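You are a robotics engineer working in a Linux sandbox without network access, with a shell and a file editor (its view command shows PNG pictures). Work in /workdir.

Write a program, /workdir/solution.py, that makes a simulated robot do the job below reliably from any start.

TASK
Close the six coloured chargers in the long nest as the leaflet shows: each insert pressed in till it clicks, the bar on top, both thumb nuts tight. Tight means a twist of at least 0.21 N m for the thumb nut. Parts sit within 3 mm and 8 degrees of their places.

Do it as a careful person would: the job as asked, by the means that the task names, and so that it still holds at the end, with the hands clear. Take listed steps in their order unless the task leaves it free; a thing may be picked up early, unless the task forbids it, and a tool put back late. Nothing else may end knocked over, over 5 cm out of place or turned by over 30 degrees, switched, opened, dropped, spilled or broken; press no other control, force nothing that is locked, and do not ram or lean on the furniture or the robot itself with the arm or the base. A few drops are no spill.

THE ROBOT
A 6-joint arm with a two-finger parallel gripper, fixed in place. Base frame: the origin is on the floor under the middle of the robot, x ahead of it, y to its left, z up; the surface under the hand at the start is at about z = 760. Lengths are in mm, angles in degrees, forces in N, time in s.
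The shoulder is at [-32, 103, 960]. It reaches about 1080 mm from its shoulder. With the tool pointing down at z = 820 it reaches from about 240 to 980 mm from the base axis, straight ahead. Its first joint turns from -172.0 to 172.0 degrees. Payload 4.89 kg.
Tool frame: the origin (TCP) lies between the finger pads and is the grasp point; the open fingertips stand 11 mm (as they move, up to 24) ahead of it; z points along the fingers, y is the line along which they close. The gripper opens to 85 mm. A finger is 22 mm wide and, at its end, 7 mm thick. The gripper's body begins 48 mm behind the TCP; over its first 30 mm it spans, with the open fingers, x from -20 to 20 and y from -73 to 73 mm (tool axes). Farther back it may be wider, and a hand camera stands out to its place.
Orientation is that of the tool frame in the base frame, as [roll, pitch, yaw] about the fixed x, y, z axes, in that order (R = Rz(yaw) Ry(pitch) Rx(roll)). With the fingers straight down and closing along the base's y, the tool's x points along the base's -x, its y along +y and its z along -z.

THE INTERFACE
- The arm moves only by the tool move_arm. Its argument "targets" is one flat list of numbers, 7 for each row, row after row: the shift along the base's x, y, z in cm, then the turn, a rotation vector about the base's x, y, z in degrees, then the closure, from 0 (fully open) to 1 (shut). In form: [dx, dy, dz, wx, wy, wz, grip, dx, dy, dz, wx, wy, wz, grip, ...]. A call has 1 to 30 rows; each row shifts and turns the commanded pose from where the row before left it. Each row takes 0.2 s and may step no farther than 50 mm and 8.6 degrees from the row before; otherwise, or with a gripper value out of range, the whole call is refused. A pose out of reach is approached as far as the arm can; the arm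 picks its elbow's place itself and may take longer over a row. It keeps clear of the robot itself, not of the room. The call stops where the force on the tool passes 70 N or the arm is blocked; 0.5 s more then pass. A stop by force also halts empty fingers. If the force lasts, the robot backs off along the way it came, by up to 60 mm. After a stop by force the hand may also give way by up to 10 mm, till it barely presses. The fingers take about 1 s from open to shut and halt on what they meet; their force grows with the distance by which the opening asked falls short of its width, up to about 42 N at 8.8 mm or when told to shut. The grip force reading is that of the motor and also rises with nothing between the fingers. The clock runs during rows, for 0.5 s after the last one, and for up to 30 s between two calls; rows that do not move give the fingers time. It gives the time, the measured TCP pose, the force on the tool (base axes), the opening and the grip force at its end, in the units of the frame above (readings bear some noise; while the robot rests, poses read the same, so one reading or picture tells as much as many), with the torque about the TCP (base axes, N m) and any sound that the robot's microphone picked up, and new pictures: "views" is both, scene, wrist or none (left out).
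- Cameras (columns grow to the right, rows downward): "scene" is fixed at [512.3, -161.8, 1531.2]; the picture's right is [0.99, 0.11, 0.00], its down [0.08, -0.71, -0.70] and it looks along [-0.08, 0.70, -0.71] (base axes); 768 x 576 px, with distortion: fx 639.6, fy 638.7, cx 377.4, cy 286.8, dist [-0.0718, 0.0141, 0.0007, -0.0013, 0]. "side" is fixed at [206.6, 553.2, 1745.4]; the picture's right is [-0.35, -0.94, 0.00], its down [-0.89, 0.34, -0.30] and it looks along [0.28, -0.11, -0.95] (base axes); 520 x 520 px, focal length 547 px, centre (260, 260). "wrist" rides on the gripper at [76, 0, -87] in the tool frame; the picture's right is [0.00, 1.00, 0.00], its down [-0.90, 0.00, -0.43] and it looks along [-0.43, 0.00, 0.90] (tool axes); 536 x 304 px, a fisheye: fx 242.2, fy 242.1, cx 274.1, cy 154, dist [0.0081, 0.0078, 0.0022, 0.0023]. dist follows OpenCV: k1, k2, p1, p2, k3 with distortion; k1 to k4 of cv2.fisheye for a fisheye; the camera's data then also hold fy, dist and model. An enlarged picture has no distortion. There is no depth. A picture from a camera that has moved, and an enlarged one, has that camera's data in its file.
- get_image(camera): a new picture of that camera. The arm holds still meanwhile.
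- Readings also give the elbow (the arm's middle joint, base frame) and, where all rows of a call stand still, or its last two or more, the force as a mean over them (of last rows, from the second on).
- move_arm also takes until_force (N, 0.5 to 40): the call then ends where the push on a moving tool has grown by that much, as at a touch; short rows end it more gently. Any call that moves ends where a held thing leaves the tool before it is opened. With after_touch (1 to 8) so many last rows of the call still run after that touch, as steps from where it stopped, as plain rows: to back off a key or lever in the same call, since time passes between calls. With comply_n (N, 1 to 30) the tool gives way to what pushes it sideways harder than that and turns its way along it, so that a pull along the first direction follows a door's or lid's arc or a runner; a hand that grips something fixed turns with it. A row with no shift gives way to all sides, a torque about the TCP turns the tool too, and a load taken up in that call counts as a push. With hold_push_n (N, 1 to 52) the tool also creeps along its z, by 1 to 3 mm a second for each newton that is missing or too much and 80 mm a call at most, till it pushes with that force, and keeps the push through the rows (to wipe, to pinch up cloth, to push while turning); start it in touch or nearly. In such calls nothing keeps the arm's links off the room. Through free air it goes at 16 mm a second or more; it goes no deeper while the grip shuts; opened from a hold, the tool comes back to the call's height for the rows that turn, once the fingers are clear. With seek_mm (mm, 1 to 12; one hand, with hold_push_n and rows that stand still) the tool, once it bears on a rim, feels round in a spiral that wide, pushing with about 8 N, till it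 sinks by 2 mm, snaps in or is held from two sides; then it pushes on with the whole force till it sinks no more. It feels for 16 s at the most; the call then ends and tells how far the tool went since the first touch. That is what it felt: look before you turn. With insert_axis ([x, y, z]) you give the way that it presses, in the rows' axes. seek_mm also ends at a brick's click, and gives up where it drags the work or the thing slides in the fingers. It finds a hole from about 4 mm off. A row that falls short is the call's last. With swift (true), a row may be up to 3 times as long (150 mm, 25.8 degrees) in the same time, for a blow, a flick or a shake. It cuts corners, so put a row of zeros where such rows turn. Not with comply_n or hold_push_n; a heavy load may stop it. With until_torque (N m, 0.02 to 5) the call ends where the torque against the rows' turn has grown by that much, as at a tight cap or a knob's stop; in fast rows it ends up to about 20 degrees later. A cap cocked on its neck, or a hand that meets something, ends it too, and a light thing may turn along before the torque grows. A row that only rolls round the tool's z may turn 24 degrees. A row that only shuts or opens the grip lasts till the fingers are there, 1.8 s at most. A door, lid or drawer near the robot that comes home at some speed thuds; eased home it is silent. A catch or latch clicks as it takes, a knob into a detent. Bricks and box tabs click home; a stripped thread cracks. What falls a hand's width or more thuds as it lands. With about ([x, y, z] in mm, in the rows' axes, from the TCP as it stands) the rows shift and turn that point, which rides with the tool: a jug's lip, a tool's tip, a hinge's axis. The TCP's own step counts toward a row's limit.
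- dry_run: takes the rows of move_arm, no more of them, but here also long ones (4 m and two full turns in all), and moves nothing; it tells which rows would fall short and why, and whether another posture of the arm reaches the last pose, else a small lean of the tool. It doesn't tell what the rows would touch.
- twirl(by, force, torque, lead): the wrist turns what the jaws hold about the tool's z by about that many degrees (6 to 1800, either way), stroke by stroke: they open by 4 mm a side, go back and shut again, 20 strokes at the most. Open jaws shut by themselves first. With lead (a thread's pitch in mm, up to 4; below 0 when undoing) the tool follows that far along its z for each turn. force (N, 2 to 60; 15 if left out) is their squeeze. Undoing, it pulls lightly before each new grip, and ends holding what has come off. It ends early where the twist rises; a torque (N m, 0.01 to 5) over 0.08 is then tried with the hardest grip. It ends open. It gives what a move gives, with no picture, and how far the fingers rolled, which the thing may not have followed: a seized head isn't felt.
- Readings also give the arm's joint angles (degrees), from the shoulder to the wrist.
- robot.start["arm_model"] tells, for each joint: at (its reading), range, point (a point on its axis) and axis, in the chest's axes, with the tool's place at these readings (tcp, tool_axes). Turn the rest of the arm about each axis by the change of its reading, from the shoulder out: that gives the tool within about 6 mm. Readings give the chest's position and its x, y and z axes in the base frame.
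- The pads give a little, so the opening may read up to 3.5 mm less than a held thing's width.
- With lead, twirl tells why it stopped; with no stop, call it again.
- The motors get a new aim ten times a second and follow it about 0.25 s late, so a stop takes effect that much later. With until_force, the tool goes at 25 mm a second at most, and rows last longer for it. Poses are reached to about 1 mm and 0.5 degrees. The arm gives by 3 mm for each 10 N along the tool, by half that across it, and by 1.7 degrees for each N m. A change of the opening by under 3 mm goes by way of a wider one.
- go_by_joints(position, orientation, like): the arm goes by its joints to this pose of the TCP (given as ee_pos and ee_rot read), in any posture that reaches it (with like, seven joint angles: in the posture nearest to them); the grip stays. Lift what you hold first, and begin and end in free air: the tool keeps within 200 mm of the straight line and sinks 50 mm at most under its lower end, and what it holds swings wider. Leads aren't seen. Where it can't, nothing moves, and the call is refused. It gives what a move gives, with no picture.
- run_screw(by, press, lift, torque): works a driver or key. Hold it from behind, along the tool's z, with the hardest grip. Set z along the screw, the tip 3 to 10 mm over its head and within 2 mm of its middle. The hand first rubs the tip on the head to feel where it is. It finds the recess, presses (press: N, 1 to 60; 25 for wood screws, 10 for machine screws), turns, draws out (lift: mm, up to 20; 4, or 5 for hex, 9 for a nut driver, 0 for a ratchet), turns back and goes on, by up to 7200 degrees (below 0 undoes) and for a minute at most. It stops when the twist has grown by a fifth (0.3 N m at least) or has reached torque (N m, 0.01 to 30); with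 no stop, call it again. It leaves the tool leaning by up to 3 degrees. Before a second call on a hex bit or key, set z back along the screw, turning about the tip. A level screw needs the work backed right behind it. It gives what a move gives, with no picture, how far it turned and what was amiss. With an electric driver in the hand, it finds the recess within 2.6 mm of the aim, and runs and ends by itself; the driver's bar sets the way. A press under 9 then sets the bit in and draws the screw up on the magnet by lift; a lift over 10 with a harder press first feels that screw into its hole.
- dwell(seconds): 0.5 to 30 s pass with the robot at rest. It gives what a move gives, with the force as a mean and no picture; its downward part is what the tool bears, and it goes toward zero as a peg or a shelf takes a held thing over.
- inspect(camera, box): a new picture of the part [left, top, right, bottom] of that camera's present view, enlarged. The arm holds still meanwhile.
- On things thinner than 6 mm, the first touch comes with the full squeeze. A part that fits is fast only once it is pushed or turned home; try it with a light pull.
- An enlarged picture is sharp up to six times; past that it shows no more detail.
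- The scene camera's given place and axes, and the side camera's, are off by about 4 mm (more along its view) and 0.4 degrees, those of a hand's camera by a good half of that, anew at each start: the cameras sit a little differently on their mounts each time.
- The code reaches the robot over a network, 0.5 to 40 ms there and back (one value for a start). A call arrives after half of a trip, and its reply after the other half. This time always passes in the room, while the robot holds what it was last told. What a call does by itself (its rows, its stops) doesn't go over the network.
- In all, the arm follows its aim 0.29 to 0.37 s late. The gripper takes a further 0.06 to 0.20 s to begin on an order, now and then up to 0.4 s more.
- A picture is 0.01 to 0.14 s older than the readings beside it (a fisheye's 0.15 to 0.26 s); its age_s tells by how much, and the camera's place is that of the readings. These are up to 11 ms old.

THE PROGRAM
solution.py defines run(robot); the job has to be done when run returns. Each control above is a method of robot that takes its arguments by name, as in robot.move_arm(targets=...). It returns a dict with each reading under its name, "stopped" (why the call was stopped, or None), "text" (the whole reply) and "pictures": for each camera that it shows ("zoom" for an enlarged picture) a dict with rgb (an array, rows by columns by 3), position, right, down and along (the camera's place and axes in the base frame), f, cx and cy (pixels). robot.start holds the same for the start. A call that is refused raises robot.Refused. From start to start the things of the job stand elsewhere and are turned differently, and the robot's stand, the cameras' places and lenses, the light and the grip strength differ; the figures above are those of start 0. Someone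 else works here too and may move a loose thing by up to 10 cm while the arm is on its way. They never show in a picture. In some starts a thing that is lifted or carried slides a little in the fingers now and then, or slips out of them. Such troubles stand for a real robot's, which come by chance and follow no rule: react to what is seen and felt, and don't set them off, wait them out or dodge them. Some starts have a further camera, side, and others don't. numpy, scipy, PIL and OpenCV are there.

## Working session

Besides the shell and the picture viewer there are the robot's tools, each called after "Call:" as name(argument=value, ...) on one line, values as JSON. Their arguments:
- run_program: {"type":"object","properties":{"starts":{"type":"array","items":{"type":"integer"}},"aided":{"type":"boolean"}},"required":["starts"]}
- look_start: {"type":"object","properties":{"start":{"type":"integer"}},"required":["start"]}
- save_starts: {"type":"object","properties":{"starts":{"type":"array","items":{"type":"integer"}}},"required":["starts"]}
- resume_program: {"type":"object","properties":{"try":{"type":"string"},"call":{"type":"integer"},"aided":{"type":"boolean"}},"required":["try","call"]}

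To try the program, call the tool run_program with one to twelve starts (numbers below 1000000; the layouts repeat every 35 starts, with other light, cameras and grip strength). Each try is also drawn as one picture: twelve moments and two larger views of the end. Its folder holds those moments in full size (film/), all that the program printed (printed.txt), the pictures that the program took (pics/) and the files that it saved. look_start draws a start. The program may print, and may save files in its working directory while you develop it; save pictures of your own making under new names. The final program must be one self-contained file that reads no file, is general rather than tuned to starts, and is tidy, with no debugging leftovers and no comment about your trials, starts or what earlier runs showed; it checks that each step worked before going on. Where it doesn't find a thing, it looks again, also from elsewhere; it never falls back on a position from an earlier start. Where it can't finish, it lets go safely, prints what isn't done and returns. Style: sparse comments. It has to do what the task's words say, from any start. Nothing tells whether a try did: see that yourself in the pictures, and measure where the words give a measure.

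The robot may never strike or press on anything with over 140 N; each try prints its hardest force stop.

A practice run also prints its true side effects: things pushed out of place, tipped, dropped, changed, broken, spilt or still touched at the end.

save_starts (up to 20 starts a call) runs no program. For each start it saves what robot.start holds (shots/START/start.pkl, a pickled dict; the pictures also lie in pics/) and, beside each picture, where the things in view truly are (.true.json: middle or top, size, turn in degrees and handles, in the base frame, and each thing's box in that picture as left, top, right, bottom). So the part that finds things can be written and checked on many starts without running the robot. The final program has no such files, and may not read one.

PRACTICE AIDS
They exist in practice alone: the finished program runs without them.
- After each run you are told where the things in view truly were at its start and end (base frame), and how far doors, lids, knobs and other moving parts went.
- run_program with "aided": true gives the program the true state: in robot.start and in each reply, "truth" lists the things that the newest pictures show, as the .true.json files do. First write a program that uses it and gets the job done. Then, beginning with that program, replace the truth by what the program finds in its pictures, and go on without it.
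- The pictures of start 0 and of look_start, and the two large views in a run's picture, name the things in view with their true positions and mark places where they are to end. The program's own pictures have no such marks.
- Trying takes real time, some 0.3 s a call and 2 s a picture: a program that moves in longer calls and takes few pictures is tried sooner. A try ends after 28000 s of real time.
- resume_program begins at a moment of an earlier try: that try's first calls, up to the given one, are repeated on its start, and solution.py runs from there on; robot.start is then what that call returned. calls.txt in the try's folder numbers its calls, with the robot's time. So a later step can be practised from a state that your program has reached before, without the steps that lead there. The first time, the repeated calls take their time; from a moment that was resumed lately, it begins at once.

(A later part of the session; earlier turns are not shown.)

```bash
cd /workdir && cat src/a_head* src/b_arm* src/c_view*
```

```text
"""Close six chargers in the long nest: casings, inserts, clamp bar, thumb nuts."""
import contextlib
import copy

import cv2
import numpy as np
from scipy import ndimage
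from scipy.spatial.transform import Rotation

BENCH = 760.0
X, Y, UP = np.eye(3)
UPRIGHT = np.eye(4)


class Trouble(Exception):
    """A step did not work."""


def first(items):
    return items[0]


def unit(v):
    v = np.asarray(v, float)
    return v / (np.linalg.norm(v, axis=-1, keepdims=True) + 1e-12)


def norm(v):
    return np.linalg.norm(v, axis=-1)


def dot(a, b):
    return np.sum(a * b, axis=-1)


def frame(at=(0, 0, 0), turn=(0, 0, 0)):
    """Poses from places and rotation vectors in degrees."""
    at, turn = np.broadcast_arrays(np.asarray(at, float), np.asarray(turn, float))
    T = np.zeros(at.shape[:-1] + (4, 4))
    T[..., :3, :3] = Rotation.from_rotvec(np.radians(turn.reshape(-1, 3))).as_matrix().reshape(T[..., :3, :3].shape)
    T[..., :3, 3] = at
    T[..., 3, 3] = 1
    return T


def shift(x=0.0, y=0.0, z=0.0):
    return frame(np.stack(np.broadcast_arrays(x, y, z), -1))


def rot(axis, degrees):
    return frame(turn=np.multiply.outer(degrees, np.eye(3)['xyz'.index(axis)]))


def inv(T):
    return np.linalg.inv(T)


def place(T):
    return T[..., :3, 3]


def axis(T, name):
    return T[..., :3, 'xyz'.index(name)]


def apply(T, points):
    return points @ np.swapaxes(T[..., :3, :3], -1, -2) + (place(T)[..., None, :] if np.ndim(points) > 1 else place(T))


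def turn_of(R):
    return Rotation.from_matrix(R[..., :3, :3]).as_rotvec(degrees=True)


def angle(a, b):
    return np.degrees(np.arccos(np.clip(dot(unit(a), unit(b)), -1, 1)))


def heading(v):
    return np.degrees(np.arctan2(v[..., 1], v[..., 0]))


def raised(T, height):
    return shift(z=height) @ T


def about(point, turn):
    return frame(point, turn) @ frame(-np.asarray(point, float))


def flat(x, y, z, yaw):
    return shift(x, y, z) @ rot('z', yaw)


def span(limit, step):
    return np.arange(-limit, limit + step / 2, step)


def grid(*ranges):
    return np.stack(np.meshgrid(*ranges, indexing='ij'), -1).reshape(-1, len(ranges)).astype(float)


# ---------------------------------------------------------------- arm

TOOL_DOWN = rot('y', 180)
MAX_OPENING = 85.0


def tip_ahead(opening):
    """How far the fingertips stand ahead of the TCP."""
    return np.sqrt(57.5 ** 2 - (opening / 2 - 5.5) ** 2) - 33.0


class Arm:
    def __init__(self, robot):
        self.robot = robot
        self.closure = 0.0
        self.sounds = []
        self.read(robot.start)
        self.aim, self.checks = self.pose.copy(), 0
        model = robot.start['arm_model']
        points = np.array(model['point']) + robot.start['chest position']
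        side = unit(model['axis'][1])
        in_plane = points - np.outer(points @ side, side)
        self.base = points[0]
        self.upper, self.fore = norm(in_plane[3] - in_plane[1]), norm(in_plane[4] - in_plane[3])
        self.offset = (points[5] - points[0]) @ side
        self.knuckle = abs((points[6] - points[5]) @ unit(model['axis'][5]))
        self.hand = norm(np.cross(np.array(model['tcp']) - model['point'][5], unit(model['axis'][5])))

    def read(self, reply):
        note(reply=reply, aim=getattr(self, 'aim', None))
        self.pose = frame(reply['ee_pos'])
        self.pose[:3, :3] = Rotation.from_euler('xyz', reply['ee_rot'], degrees=True).as_matrix()
        self.opening = reply['width']
        if reply.get('heard'):
            self.sounds.append(str(reply['heard']))
        return reply

    def reset_aim(self):
        self.aim, self.checks = self.pose.copy(), 0

    def wrist(self, at, along):
        """The centres of the three wrist joints, from the tool inwards, and the second one's axis."""
        centre = at - self.hand * along
        out = centre - self.base
        bearing = np.arctan2(out[..., 1], out[..., 0]) - np.arcsin(self.offset / np.maximum(norm(out[..., :2]), 140))
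        side = np.stack([-np.sin(bearing), np.cos(bearing), 0 * bearing], -1)
        link = unit(np.cross(along, side))
        return np.stack([centre, centre - self.knuckle * link, centre - self.knuckle * link - self.offset * side], -2), link

    def posture(self, T):
        """How far the arm is short of its full stretch, and the last joint's angle."""
        centres, link = self.wrist(place(T), axis(T, 'z'))
        back = -axis(T, 'x')
        return (self.upper + self.fore - norm(centres[..., 2, :] - self.base),
                np.degrees(np.arctan2(dot(np.cross(link, back), axis(T, 'z')), dot(link, back))))

    def reaches(self, T, margin=3.0):
        """Whether the pose is in reach, with the wrist and the upper arm clear of the robot's body."""
        slack, roll = self.posture(T)
        out = self.wrist(place(T), axis(T, 'z'))[0][..., 2, :] - self.base
        bend = (self.upper ** 2 + dot(out, out) - self.fore ** 2) / (2 * self.upper * norm(out))
        clear = (norm(out[..., :2]) > 195) & (np.degrees(np.arccos(np.clip(bend, -1, 1))) < angle(out, UP) + 8)
        return (slack > margin) & clear & (np.abs(roll) < 171 - margin)

    def eased(self, T):
        """The pose, leaned towards the base as far as it takes to reach it."""
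        if self.posture(T)[0] > 3:
            return T
        across = unit(np.cross(place(T) - self.base, UP))
        poses = frame(place(T), np.outer(np.arange(0, 45, 0.25), across)) @ frame(-place(T)) @ T
        return poses[np.argmax(self.posture(poses)[0] > 3)]

    def pose_at(self, at, along, roll):
        link = self.wrist(at, along)[1]
        roll = np.radians(roll)[..., None]
        x = -(np.cos(roll) * link + np.sin(roll) * np.cross(along, link))
        T = frame(at)
        T[..., :3, :3] = np.stack(np.broadcast_arrays(x, np.cross(along, x), along), -1)
        return T

    def path(self, start, goal, step=45.0, swing=8.0):
        """Poses along a straight line, with the last joint turning inside its range."""
        rolls = self.posture(np.stack([start, goal]))[1]
        count = max(1, int(np.ceil(norm(place(goal) - place(start)) / step)))
        while True:
            s = np.linspace(0, 1, count + 1)[:, None]
            poses = self.pose_at(place(start) * (1 - s) + place(goal) * s,
                                 unit(axis(start, 'z') * (1 - s) + axis(goal, 'z') * s),
                                 rolls[0] + (rolls[1] - rolls[0]) * s[:, 0])
            if norm(turn_of(poses[1:] @ inv(poses[:-1]))).max() <= swing:
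                return list(poses[1:])
            count += 1

    def send(self, poses, **options):
        """Runs through the poses; returns why it stopped, if it did."""
        for start in range(0, len(poses), 30):
            rows = []
            for T in poses[start:start + 30]:
                # The controller rounds each row, so the aim is kept by the rounded rows.
                move, turn = (place(T) - place(self.aim)).round(1), turn_of(T @ inv(self.aim)).round(1)
                self.aim = frame(move) @ about(place(self.aim), turn) @ self.aim
                rows += [*move / 10, *turn, self.closure]
            reply = self.read(self.robot.move_arm(targets=[float(v) for v in rows], **options))
            short = 'out of reach' in reply['text'] or norm(place(self.pose) - place(self.aim)) > 15
            stopped = reply['stopped'] or ('the arm fell short' if short else None)
            if stopped:
                self.reset_aim()
                return stopped
        return None

    def move(self, *goals, step=45.0, rest=0, **options):
        poses = [self.aim]
        for goal in goals:
            for pose in self.path(poses[-1], self.eased(goal), step):
                poses += self.path(poses[-1], self.eased(pose), 48, 8.3)
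        return self.send(poses[1:] + poses[-1:] * rest, **options)

    def feel(self, goal, force, step=3.0):
        """Moves slowly until a touch; returns whether there was one."""
        line, checks = np.array([self.aim] + self.path(self.aim, goal, 0.2)), self.checks
        stopped = self.move(goal, step=step, until_force=force)
        if not stopped:
            # Slow moves leave little friction error, so they show where the controller's aim is.
            self.checks += 1
            self.aim = frame((place(self.pose) - place(self.aim)) / (self.checks * np.array([1, 1, 0]) + 1.8)) @ self.aim
        elif "row's line" in stopped:
            self.aim, self.checks = line[norm(place(line) - place(self.pose)).argmin()], checks
        return bool(stopped)

    def ask(self, opening):
        self.closure = float(np.clip(1 - opening / MAX_OPENING, 0, 1))

    def grip(self, opening):
        self.ask(opening)
        self.send([self.aim])
# ---------------------------------------------------------------- shapes

TINTS = {'pale': (190, 190, 195), 'dark': (55, 55, 55), 'green': (45, 115, 70), 'brass': (200, 165, 85),
         'red': (165, 45, 40), 'yellow': (200, 165, 35), 'blue': (45, 90, 170)}
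TONES = list(TINTS)
LOG_TINTS = np.log(np.array(list(TINTS.values())) + 10.0)
BRIGHTER = unit([1, 1, 1])
AGAINST = unit(LOG_TINTS[:, None] - LOG_TINTS) + np.eye(len(TONES))[..., None] * BRIGHTER
AGAINST_ANY = unit(LOG_TINTS - LOG_TINTS.mean(1, keepdims=True))
AGAINST_ANY[:4] = BRIGHTER, unit([0, -1, -0.5]), unit([-0.3, 1, 0.2]), unit([1, 0.7, 0])


def rounded(length, width, radius=0.0, at=(0, 0), facets=6):
    """Corners of a rounded rectangle, anticlockwise."""
    corners = []
    for k, sign in enumerate(((1, 1), (-1, 1), (-1, -1), (1, -1))):
        t = np.radians(90 * k + np.linspace(0, 90, facets + 1))
        corners += list(np.multiply(sign, [length / 2 - radius, width / 2 - radius])
                        + radius * np.stack([np.cos(t), np.sin(t)], 1))
    corners = np.array(corners)
    return corners[norm(corners - np.roll(corners, 1, 0)) > 1e-6] + at


def lifted(xy, z):
    return np.c_[xy, np.broadcast_to(z, len(xy))]


def box_planes(low, high, T=UPRIGHT):
    return np.c_[np.r_[np.eye(3), -np.eye(3)], np.r_[-np.array(high), low]] @ inv(T)


def blocked(planes, points, eye):
    """Which points a convex body hides from the eye."""
    near, far = points @ planes[:, :3].T + planes[:, 3] + 0.2, planes[:, :3] @ eye + planes[:, 3] + 0.2
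    crossing = near / (near - far + 1e-9)
    enter = np.where(near > 0, np.where(far > 0, 2, crossing), 0).max(1)
    return enter < np.where((far > 0) & (near <= 0), crossing, 1).min(1)


def dull(tone, normal, sight, up):
    """Where brass mirrors the bench rather than the ceiling."""
    return (tone == TONES.index('brass')) & ((2 * dot(normal, sight)[:, None] * normal - sight) @ up < 0.3)


class Shape:
    """Convex blocks, with sample points on their edges and coloured faces."""

    def __init__(self, name, pitch=2.0):
        self.name, self.pitch = name, pitch
        self.blocks, self.corners = [], np.zeros((0, 3))
        self.edges, self.spots = np.zeros((0, 18)), np.zeros((0, 7))

    def add_edge(self, points, along, face, out, other, tones, sharp, T):
        """An edge between a face and the other one that lies beyond it, towards `out`."""
        columns = [apply(T, points)] + [np.asarray(v, float) @ T[:3, :3].T for v in (along, face, out, other)]
        columns.append([*map(TONES.index, tones), sharp])
        self.edges = np.r_[self.edges, np.hstack([np.broadcast_to(c, points.shape) for c in columns])]

    def add_spots(self, points, normal, tone, T):
        normal = np.broadcast_to(np.asarray(normal) @ T[:3, :3].T, points.shape)
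        self.spots = np.r_[self.spots, np.c_[apply(T, points), normal, np.full(len(points), TONES.index(tone))]]

    def around(self, outline):
        steps = np.roll(outline, -1, 0) - outline
        ends = np.cumsum(norm(steps))
        count = max(8, int(ends[-1] / self.pitch))
        s = (np.arange(count) + 0.5) / count * ends[-1]
        k = np.searchsorted(ends, s)
        along = lifted(unit(steps[k]), 0)
        return outline[k] + steps[k] - along[:, :2] * (ends[k] - s)[:, None], along, np.cross(along, UP)

    def within(self, outline, margin=1.0):
        low, high = outline.min(0) + margin, outline.max(0) - margin
        step = min(1.7 * self.pitch, np.sqrt(np.prod(high - low) / 12))
        points = grid(*(np.linspace(a, b, max(2, int((b - a) / step) + 1)) for a, b in zip(low, high)))
        contour = outline.astype(np.float32)
        return points[[cv2.pointPolygonTest(contour, tuple(p), True) > margin - 0.01 for p in points]]

    def prism(self, outline, bottom, top, tone, side=None, T=UPRIGHT, sharp=True, ends=2):
        side = side or tone
        xy, along, out = self.around(outline)
        for z, face in ((top, UP), (bottom, -UP))[:ends]:
            self.add_edge(lifted(xy, z), along, face, out, out, (tone, side), sharp, T)
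            self.add_spots(lifted(self.within(outline), z), face, tone, T)
        normals = np.cross(lifted(unit(np.roll(outline, -1, 0) - outline), 0), UP)
        levels = np.linspace(bottom, top, 2 * max(1, int((top - bottom) / self.pitch)) + 1)[1::2]
        for corner, before, after in zip(outline, np.roll(normals, 1, 0), normals):
            self.add_edge(lifted([corner] * len(levels), levels), UP, before, np.cross(UP, before), after,
                          (side, side), False, T)
        for z in levels[::2]:
            self.add_spots(lifted(xy[::2], z), out[::2], side, T)
        walls = np.c_[normals, -dot(normals[:, :2], outline)]
        self.blocks.append(np.r_[walls, [[0, 0, 1, -top], [0, 0, -1, bottom]]] @ inv(T))
        self.corners = np.r_[self.corners, apply(T, np.r_[lifted(outline, bottom), lifted(outline, top)])]
        return self

    def patch(self, outline, z, tone, ground, T=UPRIGHT, filled=True):
        """A flat mark or opening on a face."""
        xy, along, out = self.around(outline)
        self.add_edge(lifted(xy, z), along, UP, -out, UP, (ground, tone), True, T)
        contour, local = outline.astype(np.float32), apply(inv(T), self.spots[:, :3])
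        self.spots = self.spots[[abs(p[2] - z) > 0.5 or cv2.pointPolygonTest(contour, tuple(p[:2]), True) < -0.8
                                 for p in local]]
        if filled:
            self.add_spots(lifted(self.within(outline), z), UP, tone, T)
        return self

    @property
    def bounds(self):
        return self.corners.min(0), self.corners.max(0)

    @property
    def middle(self):
        return np.mean(self.bounds, 0)

    def contours(self, eye, up):
        """Edges that show from the eye: point, direction, way out, expected change of colour inwards."""
        point, along, face, out, other = np.split(self.edges[:, :15], 5, 1)
        one, two, sharp = self.edges[:, 15:].astype(int).T
        sight = unit(eye - point)
        one, two = (np.where(dull(*side, sight, up), TONES.index('dark'), side[0]) for side in ((one, face), (two, other)))
        front, beyond = dot(face, sight) > 0, dot(other, sight) > 0
        crease = front & beyond
        wide = np.minimum(dot(face, sight), dot(other, sight)) > 0.15
        keep = np.where(crease, (sharp > 0) & wide, front | beyond)
        keep |= crease & ~wide & (sharp > 0) & (dot(face, sight) > 0.3)
        change = np.where((crease & wide)[:, None], AGAINST[one, two], AGAINST_ANY[np.where(front, one, two)])
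        keep[keep] = ~self.hides(point[keep], eye)
        return point[keep], along[keep], np.where(front[:, None], out, face)[keep], change[keep]

    def faces(self, eye, up):
        point, normal, tone = self.spots[:, :3], self.spots[:, 3:6], self.spots[:, 6].astype(int)
        sight = unit(eye - point)
        keep = (dot(normal, sight) > 0.25) & ~dull(tone, normal, sight, up)
        keep[keep] = ~self.hides(point[keep], eye)
        return point[keep], tone[keep]

    def hides(self, points, eye):
        return np.any([blocked(planes, points, eye) for planes in self.blocks], 0)


def casing_shape(colour):
    """Origin in the mouth; of the pins, only the narrow sides shine."""
    shape = Shape(colour + ' casing').prism(rounded(39.3, 20.4, 10.2), -40, 0, colour)
    shape.patch(rounded(36.3, 17.5, 8.75), 0, colour, colour)
    for x, side in grid([-6.35, 6.35], [1, -1]):
        T = shift(x, 3.15 * side, -48.5) @ rot('x', -90 * side)
        shape.patch(rounded(1.3, 16), 0, 'pale', 'dark', T, filled=False)
        shape.add_spots(grid([0], span(6, 3), [0]), UP, 'pale', T)
    shape.corners = np.r_[shape.corners, lifted(rounded(14, 6), -57)]
    shape.blocks.append(box_planes((-7, -3, -57), (7, 3, -40)))
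    return shape


def insert_shape():
    """Origin on the cap; the yellow transformer faces +y, the green board -y."""
    shape = Shape('insert').prism(rounded(37, 15.9, 7.95), -2.9, 0, 'pale', sharp=False)
    shape.patch(rounded(12, 4.8), 0, 'dark', 'pale', filled=False)
    shape.prism(rounded(29.4, 12.5), -35.3, -2.9, 'dark', sharp=False, ends=0)
    shape.prism(rounded(33, 13.3), -36.6, -35.3, 'green', sharp=False)
    shape.patch(rounded(12.8, 12.4, at=(-2.05, 22.75)), 6.25, 'yellow', 'dark', rot('x', -90))
    shape.patch(rounded(27, 31, at=(0, -19)), 6.25, 'green', 'dark', rot('x', 90))
    shape.corners = np.r_[shape.corners, [[-11, 0, -39.5]]]
    return shape


def nut_shape():
    shape = Shape('thumb nut').prism(rounded(29.2, 29.2, 14.6), -11, 0, 'brass')
    shape.prism(rounded(16, 16, 8), -16, -11, 'brass')
    for z, T in ((0, UPRIGHT), (16, rot('x', 180))):
        shape.patch(rounded(9.2, 9.2, 4.6), z, 'dark', 'brass', T, filled=False)
    return shape


def bar_shape():
    """Origin on top; the edges that show lie a little lower."""
    shape = Shape('bar', 3.0).prism(rounded(320, 26), -12, -2, 'pale')
    for x in (-STUD, STUD):
        shape.patch(rounded(10, 10, 5, (x, 0)), -2, 'dark', 'pale', filled=False)
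    return shape


def nest_shape():
    shape = Shape('nest', 4.0).prism(rounded(330, 70, 4, facets=2), -NEST_HEIGHT, 0, 'pale', 'dark')
    shape.edges, shape.spots = shape.edges[shape.edges[:, 2] > -1], shape.spots[shape.spots[:, 2] > -1]
    for x in POCKETS:
        shape.patch(rounded(24.5, 43.3, 12.25, (x, 0)), 0, 'pale', 'pale', filled=False)
    for x in (-STUD, STUD):
        shape.blocks += [box_planes((x - 9, -9, 0), (x + 9, 9, 28)), box_planes((x - 5, -5, 0), (x + 5, 5, 52))]
    return shape


def tray_shape():
    shape = Shape('tray', 8.0).prism(rounded(350, 200, 10, facets=2), -TRAY_HEIGHT, 0, 'dark')
    for x in TRAY_PITCH * (np.arange(6) - 2.5):
        shape.patch(rounded(15, 34, at=(x, 0)), 0, 'dark', 'dark', filled=False)
        shape.patch(rounded(22, 41, at=(x, -66)), 0, 'dark', 'dark', filled=False)
    return shape


NEST_HEIGHT, TRAY_HEIGHT, TRAY_PITCH, STUD = 41.0, 28.0, 46.0, 142.0
POCKETS = 38.0 * (np.arange(6) - 2.5)
ORDER = ('blue', 'red', 'yellow', 'yellow', 'blue', 'red')
CASINGS = {colour: casing_shape(colour) for colour in ORDER}
INSERT, NUT, BAR, NEST, TRAY = insert_shape(), nut_shape(), bar_shape(), nest_shape(), tray_shape()
LEAFLET = Shape('leaflet', 8.0).prism(rounded(420, 297, at=(0, 148.5)), -3, 0, 'pale')
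SCREW_MACHINE = Shape('screw machine', 200.0).prism(rounded(400, 1000, at=(610, 0)), -TRAY_HEIGHT, 450, 'pale')


class Thing:
    def __init__(self, shape, pose):
        self.shape, self.pose, self.score = shape, pose, 1.0

    @property
    def middle(self):
        return apply(self.pose, self.shape.middle)

    @property
    def corners(self):
        return apply(self.pose, self.shape.corners)

    def outlook(self, view):
        """The camera's place and the way up, in the thing's own frame."""
        return apply(inv(self.pose), place(view.camera)), self.pose[2, :3]

    def hides(self, points, eye):
        back = inv(self.pose)
        return self.shape.hides(apply(back, points), apply(back, eye))

    def takes_in(self, other):
        local, (low, high) = apply(inv(self.pose), other.middle), self.shape.bounds
        return np.all((local > low - 5) & (local < high + 5))


class Rider(Thing):
    """A thing that goes where its carrier goes."""

    def __init__(self, shape, pose, carrier):
        self.carrier = carrier
        super().__init__(shape, pose)

    @property
    def pose(self):
        return self.carrier.pose @ self.local

    @pose.setter
    def pose(self, pose):
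        self.local = inv(self.carrier.pose) @ pose


def finger_boxes(opening):
    tip, gap = tip_ahead(opening), opening / 2
    boxes = [((-11, gap, tip - 38), (11, gap + 7, tip)), ((-9, gap, tip - 38), (9, gap + 13, tip - 6)),
             ((-14, gap + 1, tip - 60), (14, gap + 27, tip - 38)), ((-20, 0, -95), (20, 60 + gap / 3, -52))]
    return boxes + [((low[0], -high[1], low[2]), (high[0], -low[1], high[2])) for low, high in boxes]


# ---------------------------------------------------------------- pictures

class Mount:
    """A camera's error of place, shared by its pictures."""

    def __init__(self):
        self.error = np.eye(4)


def ramp(x, low, high):
    return np.clip((x - low) / (high - low), 0, 1)


def likeness(rgb):
    """How well colours pass for each of the tones."""
    r, g, b = np.moveaxis(np.log(rgb + 10.0), -1, 0)
    light = rgb.max(-1)
    grey = ramp(np.maximum(np.abs(r - g), np.abs(g - b)), 0.4, 0.2)
    golden = ramp(r - g, -0.25, -0.1) * ramp(r - g, 0.55, 0.35)
    glare = 0.7 * ramp(rgb[..., :2].min(-1), 185, 220)
    return np.stack([grey * ramp(light, 60, 130), ramp(g - r, 0.45, 0.2) * ramp(r - b, 0.5, 0.3) * ramp(light, 160, 110),
                     ramp(g - r, 0.1, 0.3) * ramp(g - b, -0.05, 0.08),
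                     np.maximum(golden * ramp(r - b, 0.25, 0.45), glare), ramp(r - g, 0.3, 0.55),
                     np.maximum(golden * ramp(g - b, 0.25, 0.6), glare * ramp(g, 5.45, 5.55) / 2),
                     ramp(b - r, 0.25, 0.5) * ramp(b - g, 0.05, 0.2)], -1)


class View:
    def __init__(self, picture, mount, tool=None, opening=0.0):
        self.rgb, self.mount = picture['rgb'], mount
        self.fingers = [box_planes(np.subtract(low, 1), np.add(high, 1), tool) for low, high in finger_boxes(opening + 3)
                        if tool is not None]
        u, _, vt = np.linalg.svd(np.stack([picture['right'], picture['down'], picture['along']], 1))
        self.given = frame(picture['position'])
        self.given[:3, :3] = u @ vt
        self.focal = np.array([picture['f'], picture.get('fy', picture['f'])])
        self.centre = np.array([picture['cx'], picture['cy']])
        self.model, self.dist = picture.get('model'), picture.get('dist')
        self.size = np.array(self.rgb.shape[1::-1])

    @property
    def camera(self):
        return self.given @ self.mount.error

    def pixels(self, local):
        xy = local[..., :2] / np.maximum(local[..., 2:], 1.0)
        if self.model == 'fisheye':
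            r = norm(xy)[..., None] + 1e-9
            t = np.arctan(r)
            xy = xy / r * t * (1 + sum(k * t ** (2 * i + 2) for i, k in enumerate(self.dist)))
        elif self.model:
            r2 = np.minimum(dot(xy, xy), 2.0)[..., None]
            xy = xy * (1 + self.dist[0] * r2 + self.dist[1] * r2 ** 2)
        return xy * self.focal + self.centre

    def project(self, points):
        camera = self.camera
        return self.pixels((points - place(camera)) @ camera[:3, :3])

    def scale(self, point):
        """Pixels per mm."""
        return self.focal[0] / norm(point - place(self.camera))

    def holds(self, points, border=3):
        uv = self.project(points)
        return np.all((uv > border) & (uv < self.size - 1 - border), -1)

    def shows(self, points, others=()):
        seen, eye = self.holds(points), place(self.camera)
        for planes in self.fingers:
            seen[seen] = ~blocked(planes, points[seen], eye)
        for thing in others:
            seen[seen] = ~thing.hides(points[seen], eye)
        return seen

    def colours(self, uv):
        uv = np.asarray(uv, np.float32)
        return cv2.remap(self.rgb, uv[..., 0], uv[..., 1], cv2.INTER_LINEAR,
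                         borderMode=cv2.BORDER_REPLICATE).astype(np.float32)
```

```bash
cd /workdir && cat src/d_fit* src/e_find* src/f_space*
```

```text
# ---------------------------------------------------------------- fitting shapes to pictures

PROFILE = np.linspace(-1, 1, 41)


def edge_strength(step, change):
    """Steps of log colour, weighed against the expected change."""
    size = np.maximum(dot(step, change), 0.3 * norm(step))
    return size ** 2 / (size ** 2 + 0.2 ** 2)


def neighbours(thing, others):
    """The things that can stand in front of this one."""
    def radius(t):
        return norm(t.shape.corners - t.shape.middle).max()
    return [t for t in others if t is not thing and norm(t.middle - thing.middle) < radius(t) + radius(thing) + 25]


def trace(thing, view, others, reach):
    """The thing's visible edges, and the picture's edge strength across each, out to `reach` mm."""
    points, along, out, change = thing.shape.contours(*thing.outlook(view))
    points, along, out = apply(thing.pose, points), along @ thing.pose[:3, :3].T, out @ thing.pose[:3, :3].T
    seen = view.shows(points, others) & (norm(np.cross(along, unit(points - place(view.camera)))) > 0.25)
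    if seen.sum() < 6:
        return None
    points, along, out, change = points[seen], along[seen], out[seen], change[seen]
    uv, scale = view.project(points), view.scale(points.mean(0))
    along = unit(view.project(points + 0.1 * along) - uv)
    across = along[:, ::-1] * [1, -1]
    across *= np.where(dot(across, view.project(points + 0.1 * out) - uv) > 0, 1, -1)[:, None]
    step = reach * scale * (PROFILE[1] - PROFILE[0])
    span = max(1, int(round(1.8 / step)))
    offsets = step * np.arange(-(len(PROFILE) // 2) - span, len(PROFILE) // 2 + span + 1)
    line = uv[:, None] + offsets[:, None] * across[:, None]
    rgb = (view.colours(line + 0.8 * along[:, None]) + view.colours(line - 0.8 * along[:, None])) / 2
    slope = norm(ndimage.gaussian_filter1d(rgb, max(0.6, 0.7 / step), axis=1, order=1, mode='nearest')) + 1e-3
    crest = (slope / ndimage.maximum_filter1d(slope, 2 * span + 1, axis=1))[:, span:-span] ** 4
    logs = np.log(rgb + 10)
    return points, across / scale, crest * edge_strength(logs[:, :-2 * span] - logs[:, 2 * span:], change[:, None]), scale


def motions(points, basis):
    """How points move for small shifts (mm) and turns (degrees) of a frame."""
    axes = basis[:3, :3].T[:, None]
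    return np.concatenate([np.broadcast_to(axes, (3, *points.shape)), np.radians(np.cross(axes, points - place(basis)))])


def best_sample(strength, weight, slopes, reach, spread, rounds=4, count=400):
    """A wide random search for the small motion that puts the most edges on edges."""
    random = np.random.default_rng(0)
    rows, centre, width = np.arange(len(strength)), np.zeros(len(spread)), spread
    for blur in np.geomspace(3, 1, rounds):
        soft = np.pad(ndimage.gaussian_filter1d(ndimage.maximum_filter1d(strength, int(blur) | 1, axis=1), blur, axis=1)
                      * weight[:, None], ((0, 0), (1, 1)), mode='mean')
        tries = centre + width * random.standard_normal((count, len(spread)))
        tries[0] = centre
        index = np.clip((tries @ slopes.T / reach + 1) * (len(PROFILE) // 2) + 1.5, 0, len(PROFILE) + 1).astype(int)
        merit = soft[rows, index].sum(1) / weight.sum() - 0.002 * np.sum((tries / spread) ** 2, 1)
        best = tries[np.argsort(-merit)[:count // 25]]
        centre, width = best[:4].mean(0), 1.2 * best.std(0)
    return centre


def fit(thing, views, others=(), spread=(2, 2, 2, 3, 3, 3), basis=None, reaches=(4.0, 2.0), mount=None):
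    """Moves the thing until its edges lie on those in the views; can also correct the camera's mount."""
    basis = frame(thing.middle) if basis is None else basis
    spread = np.r_[spread, [2.5, 2.5, 2.5, 0.3, 0.3, 0.3] if mount else []] + 1e-3
    others, moved = neighbours(thing, others), np.zeros(len(spread))
    for level, reach in enumerate(reaches):
        strength, weight, slopes = [], [], []
        for view in views:
            traced = trace(thing, view, others, reach)
            if traced:
                points, across, values, scale = traced
                moves = motions(points, basis)
                if mount:
                    moves = np.r_[moves, -motions(points, view.camera) * (view.mount is mount)]
                slopes.append(dot(view.project(points + 0.1 * moves) - view.project(points), across).T / 0.1)
                strength.append(values)
                weight.append(np.full(len(points), min(scale, 5.0)))
        if not strength:
            break
        strength, weight, slopes = np.concatenate(strength), np.concatenate(weight), np.concatenate(slopes)
        change = best_sample(strength, weight, slopes, reach, spread) if level == 0 else np.zeros(len(spread))
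        for width in reach * np.geomspace(0.2, 0.1, 6):
            gap = reach * PROFILE - (slopes @ change)[:, None]
            pull = strength ** 2 * np.exp(-0.5 * (gap / width) ** 2)
            trust = 0.1 * weight ** 2 * pull.max(1)
            target = (pull * gap).sum(1) / (pull.sum(1) + 1e-6)
            change += np.linalg.solve(slopes.T @ (trust[:, None] * slopes) + np.diag(spread ** -2.0),
                                      slopes.T @ (trust * target) - (moved + change) / spread ** 2)
        moved += change
        thing.pose = basis @ frame(change[:3], change[3:6]) @ inv(basis) @ thing.pose
        if mount:
            mount.error = mount.error @ frame(change[6:9], change[9:])
    return thing


def rating(thing, views, others=(), doubt=10):
    """The share of the thing's visible edges that the views bear out, times that of its colours."""
    others = neighbours(thing, others)
    edges, tones = np.zeros(2), np.zeros((len(TONES), 2))
    for view in views:
        scale = view.scale(thing.middle)
        traced = trace(thing, view, others, 2 * (0.25 + 0.9 / scale))
        if not traced:
            continue
        edges += scale * np.array([traced[2][:, np.abs(PROFILE) <= 0.5].max(1).sum(), len(traced[2])])
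        points, tone = thing.shape.faces(*thing.outlook(view))
        points = apply(thing.pose, points)
        seen = view.shows(points, others)
        if seen.any():
            alike = likeness(view.colours(view.project(points[seen])[None])[0])[np.arange(seen.sum()), tone[seen]]
            np.add.at(tones, tone[seen], scale * np.c_[alike, np.ones(len(alike))])
    weight = np.sqrt(tones[:, 1])
    return edges[0] / (edges[1] + doubt) * (weight @ (tones[:, 0] / (tones[:, 1] + 1e-6))) / (weight.sum() + 1e-6)


class Plan:
    """A picture redrawn as seen from above on a level plane, for matching top views of shapes."""

    def __init__(self, view, centre, half, cell):
        self.view, self.centre, self.cell = view, centre, cell
        self.count = int(half / cell)
        steps = cell * np.arange(-self.count, self.count + 1)
        points = centre + lifted(grid(steps, steps), 0)
        size = (len(steps), len(steps))
        blur = 0.4 * cell * view.scale(centre)
        uv = view.project(points).reshape(*size, 2).astype(np.float32)
        rgb = cv2.remap(cv2.GaussianBlur(view.rgb, (0, 0), blur), uv[..., 0], uv[..., 1], cv2.INTER_LINEAR,
                        borderMode=cv2.BORDER_REPLICATE).astype(np.float32)
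        coarse = points.reshape(*size, 3)[4::8, 4::8]
        free = view.shows(coarse.reshape(-1, 3)) | ~view.holds(coarse.reshape(-1, 3))
        self.valid = view.holds(points).reshape(size) & (cv2.resize(np.uint8(free.reshape(coarse.shape[:2])), size) > 0)
        self.tones = likeness(rgb)
        self.slopes = np.stack(np.gradient(np.log(rgb + 10), axis=(0, 1))) * 2.5
        self.layers = {}

    def layer(self, key):
        if key not in self.layers:
            if isinstance(key, int):
                values = self.tones[..., key]
            else:
                turn = np.radians(22.5 * key[0])
                inwards = -(np.cos(turn) * self.slopes[0] + np.sin(turn) * self.slopes[1]) @ np.float32(key[1:])
                sideways = (np.sin(turn) * self.slopes[0] - np.cos(turn) * self.slopes[1]) @ np.float32(key[1:])
                size = np.maximum(inwards - 1.5 * np.abs(sideways), 0) ** 2
                values = cv2.dilate(np.float32(size / (size + 0.15 ** 2)), np.ones((3, 3), np.uint8))
            values = np.pad(np.where(self.valid, values * 100, 20).astype(np.uint16), 80, constant_values=20)
            self.layers[key] = [[values[i::2, j::2].copy() for j in (0, 1)] for i in (0, 1)]
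        return self.layers[key]

    def tally(self, points, keys):
        total = np.zeros((self.count, self.count), np.uint16)
        for (i, j), key in zip(np.rint(points[:, :2] / self.cell).astype(int) + 80, keys):
            total += self.layer(key)[i % 2][j % 2][i // 2:i // 2 + self.count, j // 2:j // 2 + self.count]
        return total / np.float32(100 * len(points))

    def matches(self, shape, rest, yaws, count, least):
        """Likely poses of a shape that rests as given, with its top in this plane."""
        up = rest[2, :3]
        (points, _, out, change), (spots, tone) = shape.contours(1e4 * up, up), shape.faces(1e4 * up, up)
        top = apply(rest, shape.corners)[:, 2].max()
        middle = np.r_[apply(rest, shape.middle)[:2], top]
        some, few = slice(None, None, len(points) // 60 + 1), slice(None, None, len(spots) // 30 + 1)
        best, best_yaw = np.zeros((2, self.count, self.count), np.float32)
        for yaw in yaws:
            T = rot('z', yaw) @ frame(-middle) @ rest
            sectors = np.rint(heading(out[some] @ T[:3, :3].T) / 22.5).astype(int) % 16
            score = self.tally(apply(T, points[some]), [(s, *c) for s, c in zip(sectors, change[some].round(2))])
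            score *= self.tally(apply(T, spots[few]), tone[few].tolist())
            best_yaw[score > best] = yaw
            best = np.maximum(best, score)
        peaks = np.argwhere((best == ndimage.maximum_filter(best, 7)) & (best > least))
        peaks = sorted(map(tuple, peaks), key=lambda p: -best[p])[:count]
        return [(best[p], frame(self.centre + self.cell * np.r_[2 * np.array(p) - self.count, 0])
                 @ rot('z', best_yaw[p]) @ frame(-middle) @ rest) for p in peaks]


def better_flip(thing, views, others):
    """An insert or a nut has much the same outline the other way round; a nut's collar shows only faintly."""
    if thing.shape not in (INSERT, NUT):
        return thing
    turn, lean = (rot('z', 180), 0) if thing.shape is INSERT else (about((0, 0, -5.5), (0, 180, 0)), 0.05)
    return max((thing, Thing(thing.shape, thing.pose @ turn)), key=lambda t: rating(t, views, others) - lean * t.pose[2, 2])


def best_fit(shape, poses, views, others, spread, reaches=(4.0, 2.0), enough=1.0):
    """Fits from each starting pose until one is good enough: (rating, thing)."""
    best = (-1.0, None)
    for pose in poses:
        thing = better_flip(fit(Thing(shape, pose), views, others, spread, reaches=reaches), views, others)
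        best = max(best, (rating(thing, views, others), thing), key=first)
        if best[0] > enough:
            break
    return best
# ---------------------------------------------------------------- finding things

HALF_TURN, FULL_TURN = np.arange(0, 180, 10), np.arange(0, 360, 10)
LEVELS = (17, 50, 88)


def ways_to_rest(shape, fallen):
    """Attitude, yaws to try, and the height of the top over the bench for a part on bench, tray, nest or casings."""
    def lying(name, turns, height, yaws=FULL_TURN):
        supports = [0, TRAY_HEIGHT, NEST_HEIGHT] + fallen * [NEST_HEIGHT + 25]
        return [(rot(name, turn), yaws, np.add(height, supports)) for turn in turns]

    if shape is INSERT:
        return [(UPRIGHT, HALF_TURN, (38, 49, 68))] + lying('x', (87, -87), 16.5) + fallen * lying('y', (87, -87), 37)
    if shape is NUT:
        return ([(UPRIGHT, [0], (16, 42, 57, 97)[:3 + fallen])]
                + fallen * (lying('x', [180], 16, [0]) + lying('x', [90], 29.2)))
    return ([(UPRIGHT, HALF_TURN, (57, 62, 65))] + lying('x', [90], 20.4)
            + fallen * (lying('y', [90], 38) + lying('x', [180], 57, HALF_TURN)))


def on_level(view, point, z):
    eye = place(view.camera)
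    return eye + (point - eye) * (z - eye[2]) / (point[2] - eye[2])


def aimed_at(view, z):
    camera = view.camera
    return on_level(view, apply(camera, np.r_[(view.size / 2 - view.centre) / view.focal, 1]), z)


def covers(thing, point, margin=0.0):
    local, corners = apply(inv(thing.pose), point)[..., :2], thing.shape.corners[:, :2]
    return np.all((local > corners.min(0) - margin) & (local < corners.max(0) + margin), -1)


def find_large(shape, height, views, half, others=()):
    """The best match for the tray, the nest or the bar, with its rating."""
    cell = 2.5 if shape is BAR else 3.5
    yaws = np.arange(0, 360 if shape is TRAY else 180, 2.5)
    found = []
    for view in views:
        plan = Plan(view, aimed_at(view, height), half, cell)
        for _, pose in plan.matches(shape, UPRIGHT, yaws, 3, 0.1):
            thing = fit(Thing(shape, pose), [view], others, (6, 6, 0, 0, 0, 1.5), reaches=(14, 7))
            found.append((rating(thing, [view], others), thing))
    return max(found, key=first, default=(0.0, None))


def find_bar(views, bench, others):
    """The bar, as a list of at most one (rating, thing)."""
    guess = find_large(BAR, bench + TRAY_HEIGHT + 8, views, 220)[1]
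    if not guess:
        return []
    levels = [bench + 12, bench + TRAY_HEIGHT + 11, bench + NEST_HEIGHT + 12]
    slid = [raised(guess.pose, z - guess.pose[2, 3]) for z in levels]
    guess = best_fit(BAR, slid, views, others, (4, 4, 4, 1, 2, 2), (14, 5))[1]
    slid = sorted(guess.pose @ shift(span(150, 3)), key=lambda pose: -rating(Thing(BAR, pose), views, others))
    return [best_fit(BAR, slid[:2], views, others, (2, 2, 2, 1, 0.5, 1))]


def sticker_seen(nest, views):
    """How yellow the middle of the nest's -y wall looks, along all of the sticker's length."""
    points = apply(nest, grid(span(34, 2), [-35], [-12, -21.5]))
    shares = [likeness(view.colours(view.project(points)[None])[0])[:, TONES.index('yellow')] * view.shows(points)
              for view in views if apply(inv(nest), place(view.camera))[1] < -70]
    return np.median(np.max(shares, 0)) if shares else 0.0


def fit_leaflet(leaflet, views, spread, reaches):
    """Fits the paper's outline, with the printed lines closed over."""
    views = [copy.copy(view) for view in views]
    for view in views:
        view.rgb = cv2.morphologyEx(view.rgb, cv2.MORPH_CLOSE, np.ones((5, 5), np.uint8))
    return fit(leaflet, views, (), (spread, spread, 0, 1, 0, spread / 6), leaflet.pose @ rot('x', -60), reaches)


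def find_parts(shapes, views, bench, tray, nest, others, fallen):
    """Candidates for the loose parts, as (rating, thing)."""
    guesses = []
    for view in views:
        half = 0.55 * view.size[0] / view.scale(aimed_at(view, bench))
        plans = [Plan(view, aimed_at(view, bench + level), half, 1.0) for level in LEVELS]
        for shape in shapes:
            for rest, yaws, tops in ways_to_rest(shape, fallen):
                nearest = np.abs(np.subtract.outer(tops, LEVELS)).argmin(1)
                matches = {k: plans[k].matches(shape, rest, yaws, 8 if rest is UPRIGHT else 4, 0.3) for k in set(nearest)}
                for support, (height, k) in enumerate(zip(tops, nearest)):
                    for score, pose in matches[k]:
                        top = np.r_[apply(pose, shape.middle)[:2], bench + LEVELS[k]]
                        at = on_level(view, top, bench + height)
                        if min(support, 2) == (2 if covers(nest, at, -3) else 1 if covers(tray, at, -6) else 0):
                            guesses.append((score, Thing(shape, frame(at - top) @ pose)))
    found, tried = [], []
    for _, thing in sorted(guesses, key=lambda g: -g[0]):
        if any(t.shape is thing.shape and norm(t.middle - thing.middle) < 7
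               and angle(axis(t.pose, 'z'), axis(thing.pose, 'z')) < 25
               and abs(t.pose[2, 1] - thing.pose[2, 1]) < 0.5 for t in tried):
            continue
        tried.append(Thing(thing.shape, thing.pose))
        near = [view for view in views if view.holds(thing.middle, -10)]
        standing = thing.shape is INSERT and axis(thing.pose, 'z')[2] > 0.5
        tilt = 12 if standing else 3
        fit(thing, near, others, (2, 2, 2, tilt, tilt, 4), frame(place(thing.pose)) if standing else None, (5, 3))
        if standing:
            thing = better_flip(thing, near, others)
        found.append((rating(thing, near, others), thing))
    return found
# ---------------------------------------------------------------- free space

class Relief:
    """Heights over the bench, in cells of 1 mm, of all that the arm has to keep clear of."""
    SIZE = 1040

    def __init__(self, origin, heights=None):
        self.origin, self.grown = origin, {}
        self.heights = np.zeros((self.SIZE, self.SIZE), np.int16) if heights is None else heights.astype(np.int16)

    def plus(self, things):
        relief = Relief(self.origin, self.heights)
        for thing in things:
            corners = thing.corners[:, :2] - self.origin[:2]
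            low, high = np.clip([corners.min(0), corners.max(0) + 2], 0, self.SIZE).astype(int)
            window = relief.heights[low[0]:high[0], low[1]:high[1]]
            cells = grid(*map(np.arange, low, high)).astype(np.float32)
            for planes in thing.shape.blocks:
                planes = np.float32(planes @ inv(thing.pose) @ frame(self.origin))
                slope = np.where(np.abs(planes[:, 2]) < 1e-4, np.float32(1e-4), planes[:, 2])
                levels = -(planes[:, :2] @ cells.T + planes[:, 3:]) / slope[:, None]
                top, bottom = levels[slope > 0].min(0), levels[slope < 0].max(0)
                window[:] = np.maximum(window, np.where(top > bottom, np.clip(top + 0.5, 0, 999), 0).reshape(window.shape))
        return relief

    def minus(self, thing, margin):
        """Without the low clutter that was this thing."""
        near = cv2.dilate(Relief(self.origin).plus([thing]).heights, np.ones((2 * margin + 1,) * 2, np.uint8)) > 0
        return Relief(self.origin, np.where(near & (self.heights < 50), 0, self.heights))

    def shrunk(self):
        """A hopeful relief, for a last try by touch."""
        return Relief(self.origin - 1.2 * UP, cv2.erode(self.heights, np.ones((5, 5), np.uint8)))

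    def under(self, points, margin=0):
        """The height of the highest thing within the margin of each point."""
        if margin not in self.grown:
            square = int(0.42 * margin)
            heights = cv2.dilate(self.heights, np.ones((2 * square + 1,) * 2, np.uint8))
            self.grown[margin] = cv2.dilate(heights, cv2.getStructuringElement(cv2.MORPH_CROSS, (3, 3)),
                                            iterations=margin - square)
        cells = np.clip(points[..., :2] - self.origin[:2] + 0.5, 0, self.SIZE - 1).astype(np.int32)
        return self.grown[margin][cells[..., 0], cells[..., 1]]

    def overlap(self, points, margin=0, over=0.0):
        """How far each set of points has to rise to be clear."""
        heights = self.under(points, margin)
        return (heights + over * (heights > 0) + self.origin[2] - points[..., 2]).max(-1)


def ground_seen(view, things, bench):
    """For each pixel, the height down to which its ray is free; 255 where it meets something unknown."""
    logs = np.log(cv2.GaussianBlur(view.rgb, (0, 0), 1.0).astype(np.float32) + 10)
    green = logs[..., 1] - logs[..., 0] - 0.5 * np.maximum(logs[..., 2] - logs[..., 1], 0)
    busy = norm(np.concatenate(np.gradient(logs, axis=(0, 1)), -1)) > 0.13
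    strange = cv2.morphologyEx(np.uint8((green < 0.17) | busy), cv2.MORPH_CLOSE, np.ones((7, 7), np.uint8))
    ground = 255 * strange
    for thing in things:
        if np.all(apply(inv(view.camera), thing.corners)[:, 2] > 20):
            hull = cv2.convexHull(np.int32(view.project(thing.corners)))
            top = 0 if thing.shape is LEAFLET else int(np.clip(thing.corners[:, 2].max() - bench, 0, 254))
            cv2.polylines(cv2.fillConvexPoly(ground, hull, top), [hull], True, top, 11)
    return ground


def clutter(origin, views, things, before=None):
    """The relief of the other things on the bench: what no view shows to be empty, out of what was there before."""
    step = 2 if before else 4
    cells = np.arange(0, Relief.SIZE, step) + step // 2
    floor = origin + lifted(grid(cells, cells), 0)
    grounds = [ground_seen(view, things, origin[2]) for view in views]
    heights = np.zeros(len(floor), np.uint8)
    for level in range(4, 45, 6):
        left = np.flatnonzero(before.under(floor) >= level) if before else np.arange(len(floor))
        met = np.full(len(floor), bool(before))
        for view, ground in zip(views, grounds):
            points = floor[left] + level * UP
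            seen = view.shows(points)
            u, v = view.project(points[seen]).astype(int).T
            met[left[seen]] |= ground[v, u] == 255
            seen[seen] = ground[v, u] < level
            left = left[~seen]
        heights[left[met[left]]] = level + 3
    for thing in things:
        if thing.shape in (TRAY, NEST):
            heights[covers(thing, floor, 14)] = 0
    heights = ndimage.grey_opening(heights.reshape(len(cells), -1), 2)
    return Relief(origin, np.kron(heights, np.ones((step, step), np.uint8)))
```

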